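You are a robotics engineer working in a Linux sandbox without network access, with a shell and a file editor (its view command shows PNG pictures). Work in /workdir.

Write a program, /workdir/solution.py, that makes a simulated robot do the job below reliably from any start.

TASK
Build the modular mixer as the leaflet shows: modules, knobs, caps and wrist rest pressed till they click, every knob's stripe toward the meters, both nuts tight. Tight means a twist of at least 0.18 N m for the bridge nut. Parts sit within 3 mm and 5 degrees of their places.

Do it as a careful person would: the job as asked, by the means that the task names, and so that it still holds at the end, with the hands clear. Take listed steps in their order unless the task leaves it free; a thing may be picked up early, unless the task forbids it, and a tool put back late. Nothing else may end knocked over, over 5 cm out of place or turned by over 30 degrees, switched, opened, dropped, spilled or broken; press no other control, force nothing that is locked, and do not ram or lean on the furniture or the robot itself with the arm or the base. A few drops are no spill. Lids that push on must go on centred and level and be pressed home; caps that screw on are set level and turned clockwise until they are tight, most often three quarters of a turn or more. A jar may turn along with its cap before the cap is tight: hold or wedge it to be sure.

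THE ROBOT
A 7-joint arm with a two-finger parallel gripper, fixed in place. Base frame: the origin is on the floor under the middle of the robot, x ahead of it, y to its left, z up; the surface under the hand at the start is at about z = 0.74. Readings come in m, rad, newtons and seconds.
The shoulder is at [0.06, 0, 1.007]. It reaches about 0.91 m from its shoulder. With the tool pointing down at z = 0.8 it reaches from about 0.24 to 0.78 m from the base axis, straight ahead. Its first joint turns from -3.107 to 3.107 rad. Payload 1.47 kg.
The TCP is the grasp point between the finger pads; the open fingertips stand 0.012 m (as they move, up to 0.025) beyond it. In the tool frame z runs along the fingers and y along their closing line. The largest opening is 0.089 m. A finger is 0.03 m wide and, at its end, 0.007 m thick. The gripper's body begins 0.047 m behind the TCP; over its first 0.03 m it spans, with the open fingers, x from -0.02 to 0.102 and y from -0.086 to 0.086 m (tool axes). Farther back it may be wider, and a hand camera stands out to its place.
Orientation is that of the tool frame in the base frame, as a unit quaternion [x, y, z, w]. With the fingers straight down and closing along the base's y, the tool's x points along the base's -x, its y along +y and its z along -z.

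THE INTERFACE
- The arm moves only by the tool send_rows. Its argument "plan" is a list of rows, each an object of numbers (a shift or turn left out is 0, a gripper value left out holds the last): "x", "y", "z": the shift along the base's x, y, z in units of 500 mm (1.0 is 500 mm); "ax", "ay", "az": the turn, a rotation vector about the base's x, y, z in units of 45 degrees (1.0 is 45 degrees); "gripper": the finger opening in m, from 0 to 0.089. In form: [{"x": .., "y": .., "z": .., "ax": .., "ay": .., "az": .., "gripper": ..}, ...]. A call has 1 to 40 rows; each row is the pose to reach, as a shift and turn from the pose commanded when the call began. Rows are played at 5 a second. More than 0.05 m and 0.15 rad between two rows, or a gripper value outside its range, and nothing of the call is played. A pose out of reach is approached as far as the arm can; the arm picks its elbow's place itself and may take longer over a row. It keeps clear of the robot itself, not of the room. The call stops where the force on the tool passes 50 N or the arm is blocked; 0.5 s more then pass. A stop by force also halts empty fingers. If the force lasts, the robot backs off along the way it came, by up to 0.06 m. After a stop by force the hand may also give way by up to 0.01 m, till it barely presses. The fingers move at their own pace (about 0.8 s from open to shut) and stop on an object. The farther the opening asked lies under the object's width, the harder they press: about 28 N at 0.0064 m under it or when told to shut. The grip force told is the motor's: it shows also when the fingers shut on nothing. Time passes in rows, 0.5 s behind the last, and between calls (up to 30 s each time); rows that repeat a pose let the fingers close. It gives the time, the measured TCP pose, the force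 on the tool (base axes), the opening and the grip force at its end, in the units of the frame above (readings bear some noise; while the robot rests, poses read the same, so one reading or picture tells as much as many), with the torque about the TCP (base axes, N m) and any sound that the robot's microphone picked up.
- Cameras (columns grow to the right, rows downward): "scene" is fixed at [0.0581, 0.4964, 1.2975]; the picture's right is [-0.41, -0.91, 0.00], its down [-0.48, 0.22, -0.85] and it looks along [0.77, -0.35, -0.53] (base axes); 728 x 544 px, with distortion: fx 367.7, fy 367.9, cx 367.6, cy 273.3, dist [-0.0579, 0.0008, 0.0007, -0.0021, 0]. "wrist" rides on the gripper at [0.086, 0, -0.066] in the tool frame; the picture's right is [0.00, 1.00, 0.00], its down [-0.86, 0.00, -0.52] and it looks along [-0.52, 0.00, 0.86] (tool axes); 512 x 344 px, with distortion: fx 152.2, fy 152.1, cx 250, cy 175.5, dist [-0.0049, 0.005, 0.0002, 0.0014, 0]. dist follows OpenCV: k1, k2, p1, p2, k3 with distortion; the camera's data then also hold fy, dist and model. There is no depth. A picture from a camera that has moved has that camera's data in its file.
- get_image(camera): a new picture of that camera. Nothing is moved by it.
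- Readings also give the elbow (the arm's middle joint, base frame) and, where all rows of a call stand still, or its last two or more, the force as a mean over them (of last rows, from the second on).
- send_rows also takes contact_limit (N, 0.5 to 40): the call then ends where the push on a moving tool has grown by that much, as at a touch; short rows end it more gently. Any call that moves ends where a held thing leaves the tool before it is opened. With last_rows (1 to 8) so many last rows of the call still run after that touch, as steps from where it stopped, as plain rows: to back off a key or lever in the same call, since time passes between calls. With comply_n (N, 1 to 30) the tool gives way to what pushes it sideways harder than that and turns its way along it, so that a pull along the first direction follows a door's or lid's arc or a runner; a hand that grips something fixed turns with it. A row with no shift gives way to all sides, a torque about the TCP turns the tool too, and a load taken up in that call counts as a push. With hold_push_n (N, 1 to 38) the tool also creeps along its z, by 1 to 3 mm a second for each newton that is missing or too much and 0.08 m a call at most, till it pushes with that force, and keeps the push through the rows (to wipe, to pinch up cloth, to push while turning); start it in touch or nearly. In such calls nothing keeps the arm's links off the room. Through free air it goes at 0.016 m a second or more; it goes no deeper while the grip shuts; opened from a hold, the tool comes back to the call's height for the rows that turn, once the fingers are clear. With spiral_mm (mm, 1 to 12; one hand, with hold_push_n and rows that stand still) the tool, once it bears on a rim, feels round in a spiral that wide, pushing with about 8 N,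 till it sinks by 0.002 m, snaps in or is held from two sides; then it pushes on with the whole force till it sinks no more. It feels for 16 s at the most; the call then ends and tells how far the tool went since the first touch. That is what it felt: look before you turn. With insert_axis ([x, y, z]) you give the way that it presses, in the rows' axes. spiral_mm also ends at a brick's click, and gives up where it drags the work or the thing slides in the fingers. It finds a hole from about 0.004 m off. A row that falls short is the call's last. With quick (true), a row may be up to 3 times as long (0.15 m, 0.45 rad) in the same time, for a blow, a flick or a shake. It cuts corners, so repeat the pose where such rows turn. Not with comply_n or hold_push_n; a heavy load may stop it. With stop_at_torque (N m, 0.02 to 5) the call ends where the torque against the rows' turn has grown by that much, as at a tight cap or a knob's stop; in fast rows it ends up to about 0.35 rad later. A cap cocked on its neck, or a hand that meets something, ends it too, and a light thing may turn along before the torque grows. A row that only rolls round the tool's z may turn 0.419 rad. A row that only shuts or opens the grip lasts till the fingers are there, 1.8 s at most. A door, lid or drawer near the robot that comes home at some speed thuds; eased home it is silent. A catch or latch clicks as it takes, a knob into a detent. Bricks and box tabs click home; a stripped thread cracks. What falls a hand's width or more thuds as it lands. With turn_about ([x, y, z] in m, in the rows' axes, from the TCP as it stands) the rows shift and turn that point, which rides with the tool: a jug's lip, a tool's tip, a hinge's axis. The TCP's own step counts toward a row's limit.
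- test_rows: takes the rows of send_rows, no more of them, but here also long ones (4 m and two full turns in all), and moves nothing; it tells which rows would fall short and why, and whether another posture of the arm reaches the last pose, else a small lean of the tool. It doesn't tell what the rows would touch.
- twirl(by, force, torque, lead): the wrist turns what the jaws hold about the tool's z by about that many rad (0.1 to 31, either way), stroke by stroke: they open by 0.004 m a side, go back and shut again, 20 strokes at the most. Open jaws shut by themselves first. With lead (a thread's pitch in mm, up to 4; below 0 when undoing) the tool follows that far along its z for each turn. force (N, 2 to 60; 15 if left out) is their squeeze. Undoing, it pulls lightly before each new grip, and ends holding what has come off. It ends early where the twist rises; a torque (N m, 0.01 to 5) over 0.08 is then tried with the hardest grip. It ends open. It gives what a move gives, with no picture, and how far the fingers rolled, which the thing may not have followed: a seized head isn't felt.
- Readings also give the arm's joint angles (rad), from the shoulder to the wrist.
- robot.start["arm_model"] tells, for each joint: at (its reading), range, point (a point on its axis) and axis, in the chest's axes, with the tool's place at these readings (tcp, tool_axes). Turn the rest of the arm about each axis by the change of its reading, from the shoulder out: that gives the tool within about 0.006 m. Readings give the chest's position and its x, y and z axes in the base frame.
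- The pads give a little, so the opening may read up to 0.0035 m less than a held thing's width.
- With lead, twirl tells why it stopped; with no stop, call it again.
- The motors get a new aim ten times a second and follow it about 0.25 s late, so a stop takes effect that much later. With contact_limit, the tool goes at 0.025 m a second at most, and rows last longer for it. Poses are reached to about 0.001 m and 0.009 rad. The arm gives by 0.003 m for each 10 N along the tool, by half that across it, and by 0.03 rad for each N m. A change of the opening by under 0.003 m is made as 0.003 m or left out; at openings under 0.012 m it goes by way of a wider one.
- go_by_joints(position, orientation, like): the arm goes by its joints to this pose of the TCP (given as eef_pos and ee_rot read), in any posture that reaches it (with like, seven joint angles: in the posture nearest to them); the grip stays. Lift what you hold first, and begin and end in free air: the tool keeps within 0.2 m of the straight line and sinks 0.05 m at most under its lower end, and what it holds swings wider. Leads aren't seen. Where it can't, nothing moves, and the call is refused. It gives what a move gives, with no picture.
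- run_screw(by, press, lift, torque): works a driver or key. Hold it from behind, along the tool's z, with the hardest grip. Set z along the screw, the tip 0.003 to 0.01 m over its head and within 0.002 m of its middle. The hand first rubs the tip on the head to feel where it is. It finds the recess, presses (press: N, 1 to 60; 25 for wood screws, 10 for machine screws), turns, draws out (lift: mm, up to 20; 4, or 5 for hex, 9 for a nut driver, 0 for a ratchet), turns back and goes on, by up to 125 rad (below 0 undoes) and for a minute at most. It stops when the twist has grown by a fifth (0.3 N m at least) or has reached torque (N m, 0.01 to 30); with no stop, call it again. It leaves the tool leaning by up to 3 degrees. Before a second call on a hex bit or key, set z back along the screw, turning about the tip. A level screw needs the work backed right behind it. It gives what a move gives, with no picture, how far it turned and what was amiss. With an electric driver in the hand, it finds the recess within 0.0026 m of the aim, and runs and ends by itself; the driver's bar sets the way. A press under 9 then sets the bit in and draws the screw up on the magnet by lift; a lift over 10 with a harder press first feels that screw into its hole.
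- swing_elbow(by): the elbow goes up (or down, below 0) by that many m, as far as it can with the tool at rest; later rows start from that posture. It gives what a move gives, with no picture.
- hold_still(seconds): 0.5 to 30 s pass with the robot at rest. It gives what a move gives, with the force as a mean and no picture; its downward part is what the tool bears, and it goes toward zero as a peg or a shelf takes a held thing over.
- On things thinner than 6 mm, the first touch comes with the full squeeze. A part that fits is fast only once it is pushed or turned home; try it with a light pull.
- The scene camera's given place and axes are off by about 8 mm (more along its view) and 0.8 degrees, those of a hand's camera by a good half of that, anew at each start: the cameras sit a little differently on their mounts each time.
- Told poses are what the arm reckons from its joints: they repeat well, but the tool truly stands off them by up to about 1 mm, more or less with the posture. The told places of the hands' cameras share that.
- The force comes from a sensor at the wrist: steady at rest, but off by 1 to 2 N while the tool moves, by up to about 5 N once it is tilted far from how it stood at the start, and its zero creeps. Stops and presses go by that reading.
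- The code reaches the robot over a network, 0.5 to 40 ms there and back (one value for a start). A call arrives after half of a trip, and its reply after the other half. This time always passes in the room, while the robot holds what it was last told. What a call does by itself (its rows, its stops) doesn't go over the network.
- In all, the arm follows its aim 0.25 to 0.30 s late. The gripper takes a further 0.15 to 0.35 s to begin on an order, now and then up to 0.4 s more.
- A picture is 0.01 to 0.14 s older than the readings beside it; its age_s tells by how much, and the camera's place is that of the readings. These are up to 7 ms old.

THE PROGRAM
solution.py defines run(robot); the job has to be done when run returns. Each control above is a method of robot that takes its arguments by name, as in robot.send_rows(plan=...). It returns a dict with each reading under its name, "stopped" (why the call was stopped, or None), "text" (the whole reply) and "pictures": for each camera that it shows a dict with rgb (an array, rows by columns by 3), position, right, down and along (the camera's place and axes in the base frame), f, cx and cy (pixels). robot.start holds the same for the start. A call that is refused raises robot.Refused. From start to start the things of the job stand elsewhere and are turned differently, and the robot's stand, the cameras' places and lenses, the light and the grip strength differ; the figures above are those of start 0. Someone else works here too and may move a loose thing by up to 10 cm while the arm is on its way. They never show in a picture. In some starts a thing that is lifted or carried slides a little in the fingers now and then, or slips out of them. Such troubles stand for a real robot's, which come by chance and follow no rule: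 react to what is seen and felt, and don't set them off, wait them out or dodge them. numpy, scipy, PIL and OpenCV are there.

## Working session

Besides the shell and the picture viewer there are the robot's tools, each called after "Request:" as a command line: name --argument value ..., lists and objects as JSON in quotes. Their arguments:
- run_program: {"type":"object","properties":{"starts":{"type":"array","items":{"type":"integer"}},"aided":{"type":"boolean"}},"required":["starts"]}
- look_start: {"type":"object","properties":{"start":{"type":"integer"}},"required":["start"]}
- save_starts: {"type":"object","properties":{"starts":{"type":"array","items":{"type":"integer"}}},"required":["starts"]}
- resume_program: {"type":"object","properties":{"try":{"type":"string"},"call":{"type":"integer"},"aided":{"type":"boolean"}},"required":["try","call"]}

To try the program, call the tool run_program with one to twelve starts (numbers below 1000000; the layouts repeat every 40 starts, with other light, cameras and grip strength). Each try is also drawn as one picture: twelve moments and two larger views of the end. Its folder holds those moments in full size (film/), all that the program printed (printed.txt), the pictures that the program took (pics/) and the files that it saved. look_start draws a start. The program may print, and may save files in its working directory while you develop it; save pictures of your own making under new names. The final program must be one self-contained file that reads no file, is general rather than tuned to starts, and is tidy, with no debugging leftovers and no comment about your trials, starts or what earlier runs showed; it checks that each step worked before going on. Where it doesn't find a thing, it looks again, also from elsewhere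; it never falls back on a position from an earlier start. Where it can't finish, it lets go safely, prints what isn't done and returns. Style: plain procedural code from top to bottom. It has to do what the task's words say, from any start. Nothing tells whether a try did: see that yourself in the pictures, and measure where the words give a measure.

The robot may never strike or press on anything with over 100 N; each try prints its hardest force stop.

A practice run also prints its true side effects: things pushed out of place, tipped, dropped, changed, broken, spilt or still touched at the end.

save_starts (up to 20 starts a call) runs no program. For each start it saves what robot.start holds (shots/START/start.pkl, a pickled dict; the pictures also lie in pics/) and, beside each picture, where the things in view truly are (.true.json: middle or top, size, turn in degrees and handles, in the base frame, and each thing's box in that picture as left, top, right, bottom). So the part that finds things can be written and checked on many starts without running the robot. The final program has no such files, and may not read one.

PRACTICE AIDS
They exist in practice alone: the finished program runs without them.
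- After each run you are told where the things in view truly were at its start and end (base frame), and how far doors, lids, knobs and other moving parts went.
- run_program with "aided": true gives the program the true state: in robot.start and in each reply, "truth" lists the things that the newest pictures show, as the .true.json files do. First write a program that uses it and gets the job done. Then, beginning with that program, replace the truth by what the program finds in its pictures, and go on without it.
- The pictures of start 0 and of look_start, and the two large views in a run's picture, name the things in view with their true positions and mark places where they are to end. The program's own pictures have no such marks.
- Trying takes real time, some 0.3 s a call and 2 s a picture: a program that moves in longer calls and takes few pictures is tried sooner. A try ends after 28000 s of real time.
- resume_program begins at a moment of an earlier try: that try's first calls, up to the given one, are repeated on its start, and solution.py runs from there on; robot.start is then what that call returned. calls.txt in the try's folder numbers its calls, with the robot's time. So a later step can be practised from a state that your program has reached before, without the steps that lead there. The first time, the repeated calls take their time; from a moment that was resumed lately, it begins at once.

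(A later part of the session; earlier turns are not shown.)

```bash
cd /workdir; cat dev/build.sh; cat dev/wrap.py; cat dev/x_drop.py; cat dev/f12.py
```

```text
#!/bin/sh
# build.sh final | dev [resume checkpoint] [extra file]
cd /workdir/dev
cat core_models.py core_fit.py core_cal.py core_find.py core_parts.py core_arm.py core_plan.py core_job.py > core_all.py
if [ "$1" = final ]; then cp core_all.py ../solution.py; exit; fi
{ cat core_all.py; echo; if [ -n "$2" ] && [ "$2" != - ]; then echo "RESUME = '/workdir/runs/$2'"; else echo "RESUME = None"; fi
  if [ -n "$3" ]; then python3 -c "print('DEV_EXTRA = [%r]' % open('$3').read())"; else echo "DEV_EXTRA = []"; fi; cat wrap.py; } > ../solution.py
python3 -m py_compile ../solution.py; rm -rf ../__pycache__


# ======================= development wrapper =======================
import pickle, time, traceback, zlib, copy
DEV = {'n': 0, 'truth': [], 'snaps': [], 'pic': 0}
def note(*a):
    with open('log.txt', 'a') as f: print(*a, file=f)
def desc(T):
    if T is None: return 'None'
    e = Rotation.from_matrix(T[:3, :3]).as_euler('ZYX', degrees=True)
    return '(%.1f %.1f %.1f|%.1f %.1f %.1f)' % (*(T[:3, 3] * 1000), *e)
def nm(t): return '%s%d.%s' % (t['kind'], [i for i, u in enumerate(things) if u is t][0] if any(u is t for u in things) else -1, t.get('colour'))
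def vs_truth(t, P=None):
    P = t['pose'] if P is None else P
    if P is None: return ''
    m = apply(P, MODELS[t['kind']]['middle']); c = [u for u in DEV['truth'] if t['kind'] in u['name']]
    if not c: return ''
    u = min(c, key=lambda u: np.linalg.norm(np.array(u['centre']) - m)); d = (m - u['centre']) * 1e3
    if np.linalg.norm(d) > 30: return ''
    return 'ERR[%.1f %.1f %.1f|%.1f] tilt %s %s' % (*d, np.degrees(wrap(heading(P[:, 0]) - np.radians(u['yaw']))), u['tilt'], u['name'][:4])
SKIP = ('time_s', 'eef_pos', 'ee_rot', 'wrist_force', 'ft_torque', 'width', 'finger_force', 'joint angles', 'elbow', 'chest position', 'chest axes', 'mean force', 'stops so far', 'truth')
class Capped(Exception): pass
class Spy:
    def __init__(s, r): s.r = r; s.start = r.start; s.Refused = r.Refused
    def __getattr__(s, name):
        def call(**kw):
            if DEV['n'] > DEV.get('cap', 1000): raise Capped()
            r = getattr(s.r, name)(**kw); DEV['n'] += 1
            tr = r.get('truth')
            if tr: DEV['truth'] = tr['things'] if isinstance(tr, dict) else tr
            if name == 'get_image': return r
            extra = [l[:200 if name != 'twirl' else 400].replace('the force on the tool changed by as much as was asked', 'TOUCH').replace('the commanded pose is now the measured one', '') for l in r['text'].split('\n') if l.split(':')[0] not in SKIP and l.strip() and l[0] not in ' {[}]']
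            k = {a: b for a, b in kw.items() if a not in ('plan', 'insert_axis', 'position', 'orientation', 'like')}
            note('  #%d %s%s t%.0f p[%.1f %.1f %.1f] F[%.1f %.1f %.1f] Tz%.2f w%.1f g%.0f j7 %.2f j3 %.1f' % (DEV['n'], len(kw['plan']) if 'plan' in kw else name, k or '', r['time_s'], *(np.array(r['eef_pos']) * 1e3), *r['wrist_force'], r['ft_torque'][2], r['width'] * 1e3, r['finger_force'], r['joint angles'][6], r['joint angles'][2]), *extra)
            return r
        return call
def spy(name, after=None, before=None):
    f = globals()[name]
    def g(*a, **k):
        x = before(*a, **k) if before else None
        t0 = time.process_time(); r = f(*a, **k); DEV['dt'] = time.process_time() - t0
        if after: after(r, x, *a, **k)
        return r
    globals()[name] = g
def snap(r, x):
    r['n'] = DEV['n']; DEV['last'] = r
    with open('snaps.pkl', 'ab') as f:
        pickle.dump({'n': DEV['n'], 'shot': {k: v for k, v in r.items() if k != 'rgb'}, 'png': cv2.imencode('.png', np.uint8(r['rgb']))[1], 'things': copy.deepcopy(things), 'mount': state['mount'], 'table': state.get('table'), 'truth': DEV['truth']}, f)
def checkpoint(*a):
    d = {'state': {k: v for k, v in state.items() if k not in ('robot', 'reply')}, 'things': things, 'n': DEV['n']}
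    open('ck%04d.z' % DEV['n'], 'wb').write(zlib.compress(pickle.dumps(d), 1))
def plan_note(r, x, t):
    if not r: note('PLAN none', nm(t)); return
    T = t['pose'] @ r['reach']
    note('PLAN', nm(t), 'cost %.2f w%.0f' % (r['cost'], r['width'] * 1e3), 'tilt %.0f spin %.1f' % (np.degrees(np.arccos(min(1, -T[2, 2]))), spin_of(T)), 'seat ' + desc(r['seat']) if 'seat' in r else 'land %s side %s' % (desc(r['landing']), np.round(r['side'], 1)), '%.1fs' % DEV['dt'])
def all_things(r, x, *a):
    note('FOUND %.0fs mount %s' % (DEV['dt'], desc(state['mount'])), 'missing', [nm(t) for t in missing()])
    for t, old in zip(things, x):
        if t['pose'] is not None and (old or DEV.get('all')): note('    ', nm(t), desc(t['pose']), vs_truth(t))
spy('look', snap)
spy('advance', None, lambda t: (checkpoint(), note('ADVANCE', nm(t), 'tries', t['tries'], 'call', DEV['n'])))
spy('recover', None, lambda: missing() and (checkpoint(), note('RECOVER', [nm(t) for t in missing()], 'call', DEV['n'])))
spy('plan_next', plan_note)
spy('hunt', all_things, lambda s: [t['pose'] is None or t['kind'] == 'frame' for t in things])
spy('lose', None, lambda t: (note('LOSE', nm(t), desc(t['pose']), 'call', DEV['n'], 'by', [f.name for f in traceback.extract_stack()[-7:-2] if f.name not in ('g', '<lambda>')]), DEV.setdefault('lost', []).append(t['kind'][:3] + str(DEV['n']))))
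spy('fitted', lambda r, x, *a: DEV.update(merit=r['merit']))
spy('confirm', lambda r, x, t, *a: note('confirm @%d' % DEV['n'], nm(t), r, '%.2f' % DEV['merit'], desc(t['pose']), '' if not r else 'moved %.1f' % (1e3 * np.linalg.norm(middle(t) - x)), vs_truth(t)), lambda t, *a: middle(t))
spy('inspect', lambda r, x, t: r and note('inspect', nm(t), desc(t['pose']), vs_truth(t)))
spy('see_grip', lambda r, x, t, s: note('grip @%d' % DEV['n'], nm(t), '%.2f' % r, 'change', desc(pose((t['grip'] - x)[:3, 3], (t['grip'] @ inverse(x))[:3, :3])), vs_truth(t, s['tool'] @ t['grip'])), lambda t, s: t['grip'].copy())
spy('fit_lying', lambda r, x, t, s, *a: t is things[0] and len(s) == 1 and note('frame @%d %.2f' % (DEV['n'], r), desc(inverse(x) @ t['pose']), vs_truth(t)), lambda t, *a: t['pose'].copy())
spy('above_seat', lambda r, x, *a: (DEV.get('ab') != DEV['n'] and note('      above %.1f' % (r * 1e3)), DEV.update(ab=DEV['n'])))
spy('feed_in', lambda r, x, t, s: (note('FEED', nm(t), r), r or DEV.setdefault('miss', []).append(t['kind'][:3] + str(DEV['n']))))
spy('press_home', lambda r, x, t, s: (note('PRESS', nm(t), r, state['heard']), r or DEV.setdefault('miss', []).append('P' + t['kind'][:3] + str(DEV['n']))))
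spy('tamp', lambda r, x, t, *a: note('tamp', nm(t), '%.1f' % (r * 1e3)))
spy('stripe_error', lambda r, x, t, s: note('stripe @%d' % DEV['n'], nm(t), '%.1f' % np.degrees(r), vs_truth(t)))
spy('check_stripes', None, lambda: checkpoint())
spy('plan_clearing', lambda r, x, t: note('CLEAR', r[0] and nm(r[0])))
spy('line_up', lambda r, x, t, s: note('lined', r, '' if not r else desc(inverse(things[0]['pose'] @ s) @ state['tool'] @ t['grip'])))
for extra in DEV_EXTRA: exec(extra)
real_run, real_first = run, first_look
def first_look():
    if not RESUME: return real_first()
    d = pickle.loads(zlib.decompress(open(RESUME, 'rb').read()))
    state.update(d['state']); things[:] = d['things']; DEV['n'] = d['n']
if RESUME: unwind_real = unwind; unwind = lambda t: unwind_real(t) if 'top' in state else None
def run(robot):
    t0 = time.time()
    try: real_run(Spy(robot))
    except Capped: note('CAPPED'); print('CAPPED')
    except Exception: note(traceback.format_exc()); print(traceback.format_exc()[-500:])
    print('calls', DEV['n'], 'lost', *DEV.get('lost', [])[:5], 'miss', *DEV.get('miss', [])[:5])
# dev only: open the fingers once while a part is carried near or over the frame
import zlib as _z
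DEV['cap'] = 1000
_travel = travel
def travel(target, opening=None):
    part = held()
    if 'rng' not in DEV:
        DEV['rng'] = np.random.default_rng(_z.crc32(state['robot'].start['pictures']['wrist']['rgb'].tobytes()))
        DEV['todo'] = {k: int(DEV['rng'].integers(n)) for k, n in DROPS.items()}
    r = _travel(target, opening)
    if part and not r and np.linalg.norm((target[:3, 3] - middle(things[0]))[:2]) < 0.14 and "grip" in part:
        k = part['kind']
        if k in DEV['todo'] and sum(t['kind'] == k and 'seat' in t for t in things) == DEV['todo'][k]:
            del DEV['todo'][k]
            g = DEV['rng']; way = part['origin'][:3, 3] - target[:3, 3]; way[2] = 0; way /= np.linalg.norm(way)
            d = way * g.uniform(0.0, 0.12) + np.r_[g.normal(0, 0.01, 2), 0]
            t2 = shifted(target, d) @ pose(turn=(0, 0, g.normal(0, 0.4)))
            if not reachable(t2): t2 = shifted(target, d)
            pts = np.vstack([hand_skin(0.05), apply(part['grip'], MODELS[k]['skin'])])
            t2 = shifted(t2, UP * max(0, lift_for(t2, pts, ground(0.01)) + 0.012))
            _travel(t2)
            note('INJECT drop', nm(part), desc(inverse(things[0]['pose']) @ state['tool'] @ part['grip']))
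            set_grip(state['width'] + 0.012)
    return r
DROPS = {'module': 4, 'knob': 8, 'cap': 4, 'bridge': 1, 'rest': 1, 'nut': 2}
exec(open('/workdir/dev/sn.py').read())
for run in sys.argv[1:]:
    f=ck(run,0); n=int(f[-6:-2]); S=snaps(run); shots=[shot_of(S[k]) for k in sorted(S) if k<=n]; old=[t['pose'] for t in things]
    for t in things[1:]: t['pose']=None; t['tries']=0
    t0=time.time(); find(shots)
    tr=S[max(k for k in S if k<=n)]['truth']
    bad=[(t['kind'],desc(t['pose'])) for t in known() if not any(p is not None and np.linalg.norm(p[:3,3]-t['pose'][:3,3])<0.004 and p[:3,2]@t['pose'][:3,2]>0.9 for p in old)]
    print(run,'missing',[t['kind'] for t in missing()],'new',bad,'%.0fs'%(time.time()-t0))
```

```bash
cd /workdir; export OMP_NUM_THREADS=1; sh dev/build.sh dev; (python3 dev/f12.py 019_start140 019_start141 019_start162 019_start164 > /tmp/a.txt 2>&1 &  python3 dev/f12.py 019_start165 019_start166 019_start169 019_start174 > /tmp/b.txt 2>&1; wait); cat /tmp/a.txt /tmp/b.txt
```

```text
019_start140 missing [] new [] 17s
019_start141 missing [] new [] 26s
019_start162 missing [] new [] 23s
019_start164 missing [] new [] 17s
019_start165 missing [] new [] 18s
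019_start166 missing [] new [] 26s
019_start169 missing [] new [] 24s
019_start174 missing [] new [] 18s
```

```bash
cd /workdir; cat dev/core_job.py
```

```text
# ---------------------------------------------------------------- looking

def view(point, distance, spin=None, aside=0.045):
    """A picture of a point from about this far in front of the fingers, with the hand as upright as its reach allows."""
    spin = np.clip(spin_of(state["aim"]), -1.5, 1.5) if spin is None else spin
    part, relief, choices = held(), ground(0.01), []
    points = hand_skin(state["width"] if part else WIDE)
    if part:
        points = np.vstack([points, apply(part["grip"], MODELS[part["kind"]]["skin"])])
    for tilt in (0, 0.2, 0.4, 0.6, 0.8):
        for turn in (0, 0.6, -0.6, 1.3, -1.3):
            for side in (aside, aside - 0.045, aside + 0.045):
                tool = outward(heading(point), np.hypot(*point[:2]), point[2], tilt, np.clip(spin + turn, -2.4, 2.4))
                tool = tool @ pose((-side, 0, -distance))
                up = max(0, lift_for(tool, points, relief) + 0.02)
                tool = shifted(tool, UP * up)
                choices.append((tilt + 0.3 * abs(turn) + 4 * abs(side - aside) + 12 * up + 9 * (not reachable(tool, 0.012)), tool))
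    travel(min(choices, key=lambda c: c[0])[1], None if part else WIDE)
    return look()


def survey():
    """Pictures of the whole table from high up, in a fan that goes each way till the table ends."""
    first, shots = state["azimuth"], []
    for way in (1, -1):
        for i in range(way < 0, 7):
            azimuth = first + 0.42 * way * i
            ray = np.outer(np.arange(0.35, 0.75, 0.01), (np.cos(azimuth), np.sin(azimuth)))
            if abs(azimuth) > 2.3 or i > 1 and np.sum(table_outline(shots)[cell_of(ray)]) < 3:
                break
            for radius, tilt in ((0.38, 0.35), (0.56, 0.6))[::1 - 2 * (i % 2)]:
                target = outward(azimuth, radius, 0.96, tilt)
                travel(target, None if held() else WIDE)
                shots.append(look())
            if "table" not in state:
                state["table"] = table_colour(shots, np.abs(radii() - 0.6) < 0.2)
    return shots


def first_look():
    """Survey the table, find the frame and with it the camera's true place on the hand, then find the parts."""
    frame, shots = things[0], survey()
    state["table"] = table_colour(shots, table_outline(shots) & (radii() < 0.75))
    map_table(shots)
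    guesses, close, fits_found = outlines(shots, 45, 233, 244, 9), [], []
    among_parts = [np.linalg.norm(cells_at(0)[..., :2] - at, axis=2) < size for at, size in ((0, 0.72), (guesses[0][:2], 0.22))]
    state["tall"][np.any(among_parts, 0) & (state["tall"] > 0.07)] = 0.07
    for x, y, yaw in guesses:
        if not close or np.hypot(x - centre[0], y - centre[1]) > 0.08:
            centre = np.array([x, y, TABLE + 0.045])
            close = [view(centre, 0.115, spin) for spin in (-2.2, -0.75, 0.75, 2.2)]
        for quarter in range(4):
            frame["pose"], state["mount"] = flat(x, y, yaw + quarter * np.pi / 2), np.eye(4)
            fits_found.append((calibrate(frame, close), frame["pose"], state["mount"]))
        match, frame["pose"], state["mount"] = max(fits_found, key=lambda f: f[0])
        if match > 0.68 and len(fits_found) > 4:
            break
    if match < 0.5:
        raise RuntimeError("the frame isn't found")
    shots += close
    refine(frame, shots, ON_TABLE, mount=True)
    state["tall"] *= 0
    find_long(shots)
    map_table(shots)
    hunt(shots)


def find_frame(shots):
    frame, trials = things[0], []
    for x, y, yaw in outlines(shots, 45, 233, 244, 6):
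        for quarter in range(4):
            put(frame, flat(x, y, yaw + quarter * np.pi / 2))
            trials.append((fit_lying(frame, nearest(shots, middle(frame), 3) or shots, 0.016, 0.04), frame["pose"]))
    match, place = max(trials, key=lambda t: t[0], default=(0, None))
    put(frame, place if match > 0.5 else None)


def hunt(shots):
    """Find what is missing in these pictures, and in closer ones of whatever they leave unexplained."""
    looked = []
    for _ in range(4):
        if things[0]["pose"] is None:
            find_frame(shots)
        if things[0]["pose"] is not None:
            find(shots)
        places = [p for p in strange_places(shots) if all(np.linalg.norm(p - q) > 0.05 for q in looked)] if missing() else []
        if not places:
            return
        looked.append(places[0])
        shots = shots + [view(places[0], 0.12, spin) for spin in (-1.0, 1.0)]


def lose(thing):
    """Forget where a part is. If that was only a guess since it was last seen, the place is noted as misleading."""
    if "last seen" in thing:
        state["misled"].append((thing["kind"], middle(thing)))
    thing.setdefault("last seen", middle(thing))
    put(thing, None)


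def recover():
    """Find the missing parts again: first round the place where one was last seen, then on the whole table."""
    for point in [t["last seen"] for t in missing() if "last seen" in t][:1]:
        hunt([view(np.r_[point[:2], TABLE + 0.03], 0.13, spin) for spin in (-1.9, 0, 1.9)])
    if missing():
        shots = survey()
        for shot in shots:
            notice(shot)
        hunt(shots)
        for thing in missing():
            thing["tries"] += 4
    for thing in loose():
        if "last seen" in thing and thing["pose"] is not None:
            thing["tries"] += 1
            inspect(thing)


def notice(shot):
    """Forget the places of loose parts that this picture shows to be gone."""
    for thing in loose():
        if thing["pose"][2, 3] < TABLE + 0.04 and gone(thing, shot):
            place, thing["pose"] = thing["pose"], None
            there = thing["kind"] not in ("bridge", "rest") and fitted(thing["kind"], place, [shot], 0.002, 0.02)["merit"] > 0.55
            thing["pose"] = place
            if not there:
                lose(thing)


def confirm(thing, shots, allowed):
    """Fit a loose part anew in close pictures; if it isn't within so much of where it was, it counts as lost."""
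    before = middle(thing)
    kind, place = thing["kind"], thing["pose"]
    put(thing, None)
    trial = fitted(kind, place, shots, 0.006, 0.1 if kind in SMALL else 0.04)
    turn = turn_between(place, trial["pose"])[2] * (kind == "knob" and upright(trial))
    put(thing, trial["pose"] @ pose(turn=UP * (believed(turn) - turn)))
    if trial["merit"] < 0.45 or np.linalg.norm(middle(thing) - before) > allowed:
        lose(thing)
    for shot in shots:
        notice(shot)
    return thing["pose"] is not None


def from_both_sides(point, distance, shots):
    """These pictures and one more, with the hand turned the other way."""
    spin = spin_of(state["aim"])
    return shots + [view(point, distance, spin - 2.6 * np.sign(spin + 1e-6))]


def inspect(thing):
    """Take a close look at a loose part: where it is, which side is down and, for a module, which one it is."""
    kind, place, centre = thing["kind"], thing["pose"], middle(thing)
    distance, floor = 0.07 if kind in SMALL else 0.1, apply(place, MODELS[kind]["corners"])[:, 2].min()
    shots = [view(centre, distance)]
    if propped(thing) or kind == "rest":
        shots = from_both_sides(centre, distance, shots)
    if kind in SMALL or kind != "module" and not propped(thing):
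        put(thing, None)
        trial = best_face(kind, place, floor, shots, RESTS_ON[kind])
        if len(shots) == 1 and (not upright(trial) or trial["merit"] < 0.7):
            shots = from_both_sides(centre, distance, shots)
            trial = best_face(kind, place, floor, shots, RESTS_ON[kind])
        put(thing, trial["pose"])
    if not confirm(thing, shots, 0.012 if propped(thing) else 0.008):
        return False
    thing.pop("last seen", None)
    if kind == "module":
        names = [name for name in BAYS if all(t["colour"] != name for t in things if "seat" in t)]
        thing["colour"] = module_name(thing, shots, names) if upright(thing) else None
    return True


def see_grip(thing, shot):
    """Measure how a part sits in the fingers: off to one side, or else slid down between them."""
    small, start, fits_found = thing["kind"] in SMALL, thing["grip"], []
    for spans, freedom in (({0: 0.003, 1: 0.0025}, (0.003, 0.002, 0.0007)), ({2: 0.009, 1: 0.0025}, (0.0007, 0.002, 0.003))):
        thing["grip"] = start
        search(thing, [shot], {**spans, 4: 0.1 if small else 0.06})
        match = refine(thing, [shot], (*freedom, 0.02, 0.05, 0.02))
        off = (thing["grip"] - start)[:3, :3] @ MODELS[thing["kind"]]["middle"] + (thing["grip"] - start)[:3, 3]
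        fits_found.append((match - 40 * max(abs(off[0]) - 0.002, 0) - 0.06 * (2 in spans) - 40 * max(-off[2] - 0.002, 0), thing["grip"]))
    match, thing["grip"] = max(fits_found, key=lambda f: f[0])
    if thing["kind"] == "knob":
        angle, plain = stripe(thing, [shot])
        if plain > 0.15:
            thing["grip"] = thing["grip"] @ pose(turn=UP * believed(angle))
    return match


# ---------------------------------------------------------------- handling

def still_held(thing):
    """Whether the part is still between the fingers; if it isn't, the hand opens and the part counts as lost."""
    if "grip" not in thing:
        return False
    thing["pose"] = state["tool"] @ thing["grip"]
    if state["reply"]["finger_force"] > 10 and thing["width"] - 0.005 < state["width"] < thing["opening"] - 0.007:
        return True
    del thing["grip"]
    lose(thing)
    set_grip(max(thing["width"], state["width"]) + 0.008)
    move(shifted(state["aim"], UP * 0.05))
    return False


def pick(thing, plan):
    """Look once more from just above, then go down and pinch the part. Returns whether it is held."""
    opening = plan["opening"]
    wide = min(opening + 0.035, WIDE)
    if travel(over(thing["pose"] @ plan["reach"], wide, 0.035), wide) or not confirm(thing, [look()], 0.004) or missing():
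        return False
    tool = thing["pose"] @ plan["reach"]
    if lift_for(tool, hand_skin(opening), ground(without=thing)) > 0.0005:
        state["balked"].append(tool)
        return False
    start = over(tool, opening, 0.015)
    move(shifted(tool, UP * max(state["aim"][2, 3] - tool[2, 3], 0.015)), opening)
    stopped = settle(start, 0.001) or move(shifted(state["aim"], tool[:3, 3] - start[:3, 3]), step=0.005, contact_limit=6)
    if stopped and state["tool"][2, 3] - tool[2, 3] > 0.003:
        state["balked"].append(tool)
        move(start)
        return False
    set_grip(0.0)
    short = apply(inverse(state["tool"]), tool[:3, 3]) * (1, 0, 1)
    thing.update(grip=shifted(plan["grip"], short), width=plan["width"], opening=opening, origin=thing["pose"])
    return still_held(thing)


def let_go(thing):
    """Open the fingers a little and draw back along them."""
    thing["pose"] = state["tool"] @ thing.pop("grip")
    set_grip(state["width"] + 0.009)
    back = state["aim"] if abs(state["aim"][2, 1]) < 0.3 else state["aim"] @ pose((0, 0, -0.025))
    play(straight(state["aim"], back, 0.006) + straight(back, shifted(back, UP * 0.04), 0.015))


def put_down(thing, landing, side):
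    """Carry the held part to this pose on the table and let go of it there; it will come to rest on that side."""
    tool = landing @ inverse(thing["grip"])
    tool = shifted(tool, UP * max(-0.004, TABLE + 0.001 - apply(tool, hand_skin(state["width"] + 0.009))[:, 2].min()))
    travel(shifted(tool, UP * 0.02))
    if still_held(thing):
        move(tool, step=0.002, contact_limit=3)
    if still_held(thing):
        let_go(thing)
        put(thing, laid(thing["kind"], thing["pose"], side))


def put_aside(thing):
    """Put the held part down on the nearest free place, or else where it came from."""
    side = underside(thing["pose"])
    put_down(thing, next(landings(thing, dict(thing, lean=side)), thing["origin"]), side)


def above_seat(thing, seat):
    return (state["tool"] @ thing["grip"] - things[0]["pose"] @ seat)[2, 3]


def see_frame(shot):
    """Fit the frame anew in this picture. Returns whether it is where it was; if not, it is looked for."""
    frame = things[0]
    before = middle(frame)
    if fit_lying(frame, [shot], 0.005, 0.02) > 0.4:
        return np.linalg.norm(middle(frame) - before) < 0.003
    lose(frame)
    recover()
    if frame["pose"] is None:
        raise RuntimeError("the frame isn't found")
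    del frame["last seen"]
    return False


def line_up(thing, seat):
    """Bring the held part just above its seat, measuring both in one picture. Returns whether it is there."""
    frame, clear = things[0], FITTING[thing["kind"]][0]
    for _ in range(4):
        hover = shifted(frame["pose"] @ seat, UP * (clear + 0.008)) @ inverse(thing["grip"])
        if np.linalg.norm(hover[:3, 3] - state["aim"][:3, 3]) > 0.02:
            travel(hover)
        else:
            move(hover, step=0.01)
        if not still_held(thing):
            return False
        shot = look()
        if not see_frame(shot):
            continue
        match = see_grip(thing, shot)
        tool = frame["pose"] @ seat @ inverse(thing["grip"])
        if match < 0.3 or not reachable(tool) or lift_for(tool, hand_skin(state["width"] + 0.004), ground()) > 0.002:
            return False
        if np.linalg.norm(turn_between(tool, hover)) < 0.1 and np.linalg.norm((tool - hover)[:2, 3]) < 0.004:
            return not settle(shifted(tool, UP * clear), 0.0004) and still_held(thing)
    return False


def push(force, **more):
    play([state["aim"]] * 6, hold_push_n=force, insert_axis=[0, 0, -1], **more)


def clicked():
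    return "snap" in state["heard"]


def feed_in(thing, seat):
    """Lower the held part into its seat, feeling for the way in if it stands on a rim, and push it as the fingers can.
    Returns whether it went in; a part that is wedged on the way has not, nor has a nut that meets no thread."""
    clear, inside, forces = FITTING[thing["kind"]][:3]
    move(shifted(state["aim"], -UP * (clear + 0.002)), step=0.002, contact_limit=3)
    before, spirals = np.inf, 0
    while still_held(thing) and above_seat(thing, seat) > (0.002 if thing["kind"] == "bridge" else inside) and not clicked():
        stuck, before = before - above_seat(thing, seat) < 0.0015, above_seat(thing, seat)
        if stuck and (spirals == 2 or before < inside):
            break
        push(8, **({"spiral_mm": 3 + spirals} if stuck else {}))
        spirals += stuck
    for force in forces:
        if not clicked() and still_held(thing) and above_seat(thing, seat) < inside:
            push(force)
    if thing["kind"] == "nut":
        return "grip" in thing and 0.003 < above_seat(thing, seat) < inside
    return clicked() or "grip" in thing and above_seat(thing, seat) < (0.005 if forces else inside)


def tamp(thing, seat, along=0.0):
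    """Press on a part in its seat with the shut fingertips, harder and harder till it clicks.
    Returns how far it then stands above its seat."""
    top = apply(things[0]["pose"] @ seat, np.array([along, -0.003 * (thing["kind"] == "module"), 2 * MODELS[thing["kind"]]["half"][2]]))
    tool = pose(top + UP * fingertip(0), state["aim"][:3, :3])
    height = max(state["aim"][2, 3] - tool[2, 3], FITTING[thing["kind"]][1] + 0.006)
    move(pose(np.r_[state["aim"][:2, 3], tool[2, 3] + height], tool[:3, :3]))
    move(shifted(tool, UP * height), 0.0)
    move(shifted(tool, -UP * 0.002), step=0.004, contact_limit=3)
    for force in FITTING[thing["kind"]][3]:
        if not clicked():
            push(force)
    left = state["tool"][2, 3] - tool[2, 3]
    thing["pose"] = shifted(things[0]["pose"] @ seat, UP * left)
    move(shifted(state["aim"], UP * 0.03))
    return left


def press_home(thing, seat):
    """Let go of a part in its seat and press it home from above, unless it has clicked. Returns whether it is home."""
    if "grip" in thing:
        let_go(thing)
    for along in (0, 0.055, -0.055) if thing["kind"] in ("bridge", "rest") else (0,):
        if clicked() or tamp(thing, seat, along) < 0.002 and thing["kind"] == "bridge":
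            return True
    return clicked()


def tighten(nut, seat):
    """Screw down the nut that the fingers hold on its stud. Returns whether it came down and tight."""
    nut["pose"], reason = state["tool"] @ nut.pop("grip"), None
    for _ in range(6):
        reason = take_reading(state["robot"].twirl(by=20, force=15, torque=0.28, lead=1.0))["stopped"]
        state["aim"] = state["tool"]
        if reason:
            break
    move(shifted(state["aim"], UP * 0.03))
    left = tamp(nut, seat)
    if left > 0.003 or left > -0.003 and not any(word in (reason or "") for word in ("torque", "too hard")):
        raise RuntimeError("a nut doesn't come down tight")
    return left > -0.003


def mount(thing, seat):
    """Put the held part on its seat, or else put it aside."""
    for _ in range(3):
        state["heard"] = ""
        if not line_up(thing, seat):
            break
        if feed_in(thing, seat):
            if tighten(thing, seat) if thing["kind"] == "nut" else press_home(thing, seat):
                thing["seat"], thing["pose"] = seat, things[0]["pose"] @ seat
            return
        if "grip" not in thing:
            return
        rise_by = FITTING[thing["kind"]][0] + 0.01 - above_seat(thing, seat)
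        if move(shifted(state["tool"], UP * rise_by), step=0.004, contact_limit=14) and still_held(thing):
            let_go(thing)
            lose(thing)
            return
    if still_held(thing):
        put_aside(thing)


def stripe_error(knob, shots):
    """How far a mounted knob is turned off its place."""
    place, knob["pose"] = knob["pose"], None
    trial = fitted("knob", place, shots, 0.001, 0)
    knob["pose"] = place
    return wrap(heading(trial["pose"][:, 0]) - heading(place[:, 0]))


def check_stripes():
    """Look at each module's knobs from close above. A knob that has clicked is fast, so one that is off is only noted."""
    for x in BAYS.values():
        pair = [t for t in things if t["kind"] == "knob" and abs(t["seat"][0, 3] - x * MM) < MM]
        point = np.mean([middle(t) for t in pair], 0) + UP * 0.009
        shots = [view(point, 0.035, spin, 0.07) for spin in (-1.5, 1.5)]
        if all(see_frame(shot) for shot in shots):
            for knob in pair:
                knob["askew"] = abs(stripe_error(knob, shots)) > np.radians(5)


def advance(thing):
    """Take one part one step on: mount it, turn it over, or move it or its neighbour so that the hand gets at it."""
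    thing["tries"] += 1
    if abs(state["reply"]["joint angles"][2]) > 0.7:
        high = outward(heading(state["aim"][:3, 3]), 0.45, 1.0, 0.3)
        travel(high, WIDE)
        unwind(high)
    if not inspect(thing) or missing():
        return
    plan = plan_next(thing)
    if not plan:
        thing, plan = plan_clearing(thing)
    if plan and pick(thing, plan):
        if "seat" in plan:
            mount(thing, plan["seat"])
        else:
            put_down(thing, plan["landing"], plan["side"])


def effort(thing):
    """A guess at how hard it is to mount this part next; one that lies on the frame or on another part comes first."""
    direct, way = plan_mounting(thing, ground()), np.linalg.norm(middle(thing) - middle(things[0]))
    return 0.3 * thing["tries"] + (not direct) + 0.5 * (not upright(thing)) + way - 2.5 * propped(thing)


def build():
    first_look()
    for kind in ("module", "knob", "cap", "bridge", "rest", "nut"):
        for thing in things:
            thing["tries"] *= thing["kind"] != kind
        while left := [t for t in things if t["kind"] == kind and "seat" not in t]:
            if max(t["tries"] for t in left + things[:1]) >= PATIENCE:
                raise RuntimeError("a %s can't be found or mounted" % kind)
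            if missing():
                recover()
            else:
                advance(min(left + [t for t in loose() if propped(t)], key=effort))
        if kind == "knob":
            check_stripes()


def finish():
    """Put down what is held, take the hand away and say how things stand."""
    if held() and still_held(held()):
        put_aside(held())
    travel(outward(heading(state["aim"][:3, 3]), 0.45, 1.0, 0.3), WIDE)
    left = [" ".join(filter(None, (t["colour"], t["kind"]))) for t in things[1:] if "seat" not in t or t.get("askew")]
    print("Not in place: " + ", ".join(left) if left else "The mixer is built.")


def run(robot):
    state.clear()
    state.update(robot=robot, bias=np.zeros(3), heard="", misled=[], balked=[], mount=np.eye(4), tall=np.zeros(GRID, np.float32))
    things[:] = [{"kind": kind, "colour": None if kind in ("frame", "module") else colour, "pose": None, "tries": 0}
                 for kind, colour, _ in [("frame", None, None)] + SEATS]
    take_reading(robot.start)
    state["aim"], state["azimuth"] = state["tool"], heading(state["tool"][:3, 3])
    try:
        unwind(outward(state["azimuth"], 0.45, 1.0, 0.3))
        build()
    except (RuntimeError, robot.Refused) as reason:
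        print("Stopped:", reason)
    finish()
```

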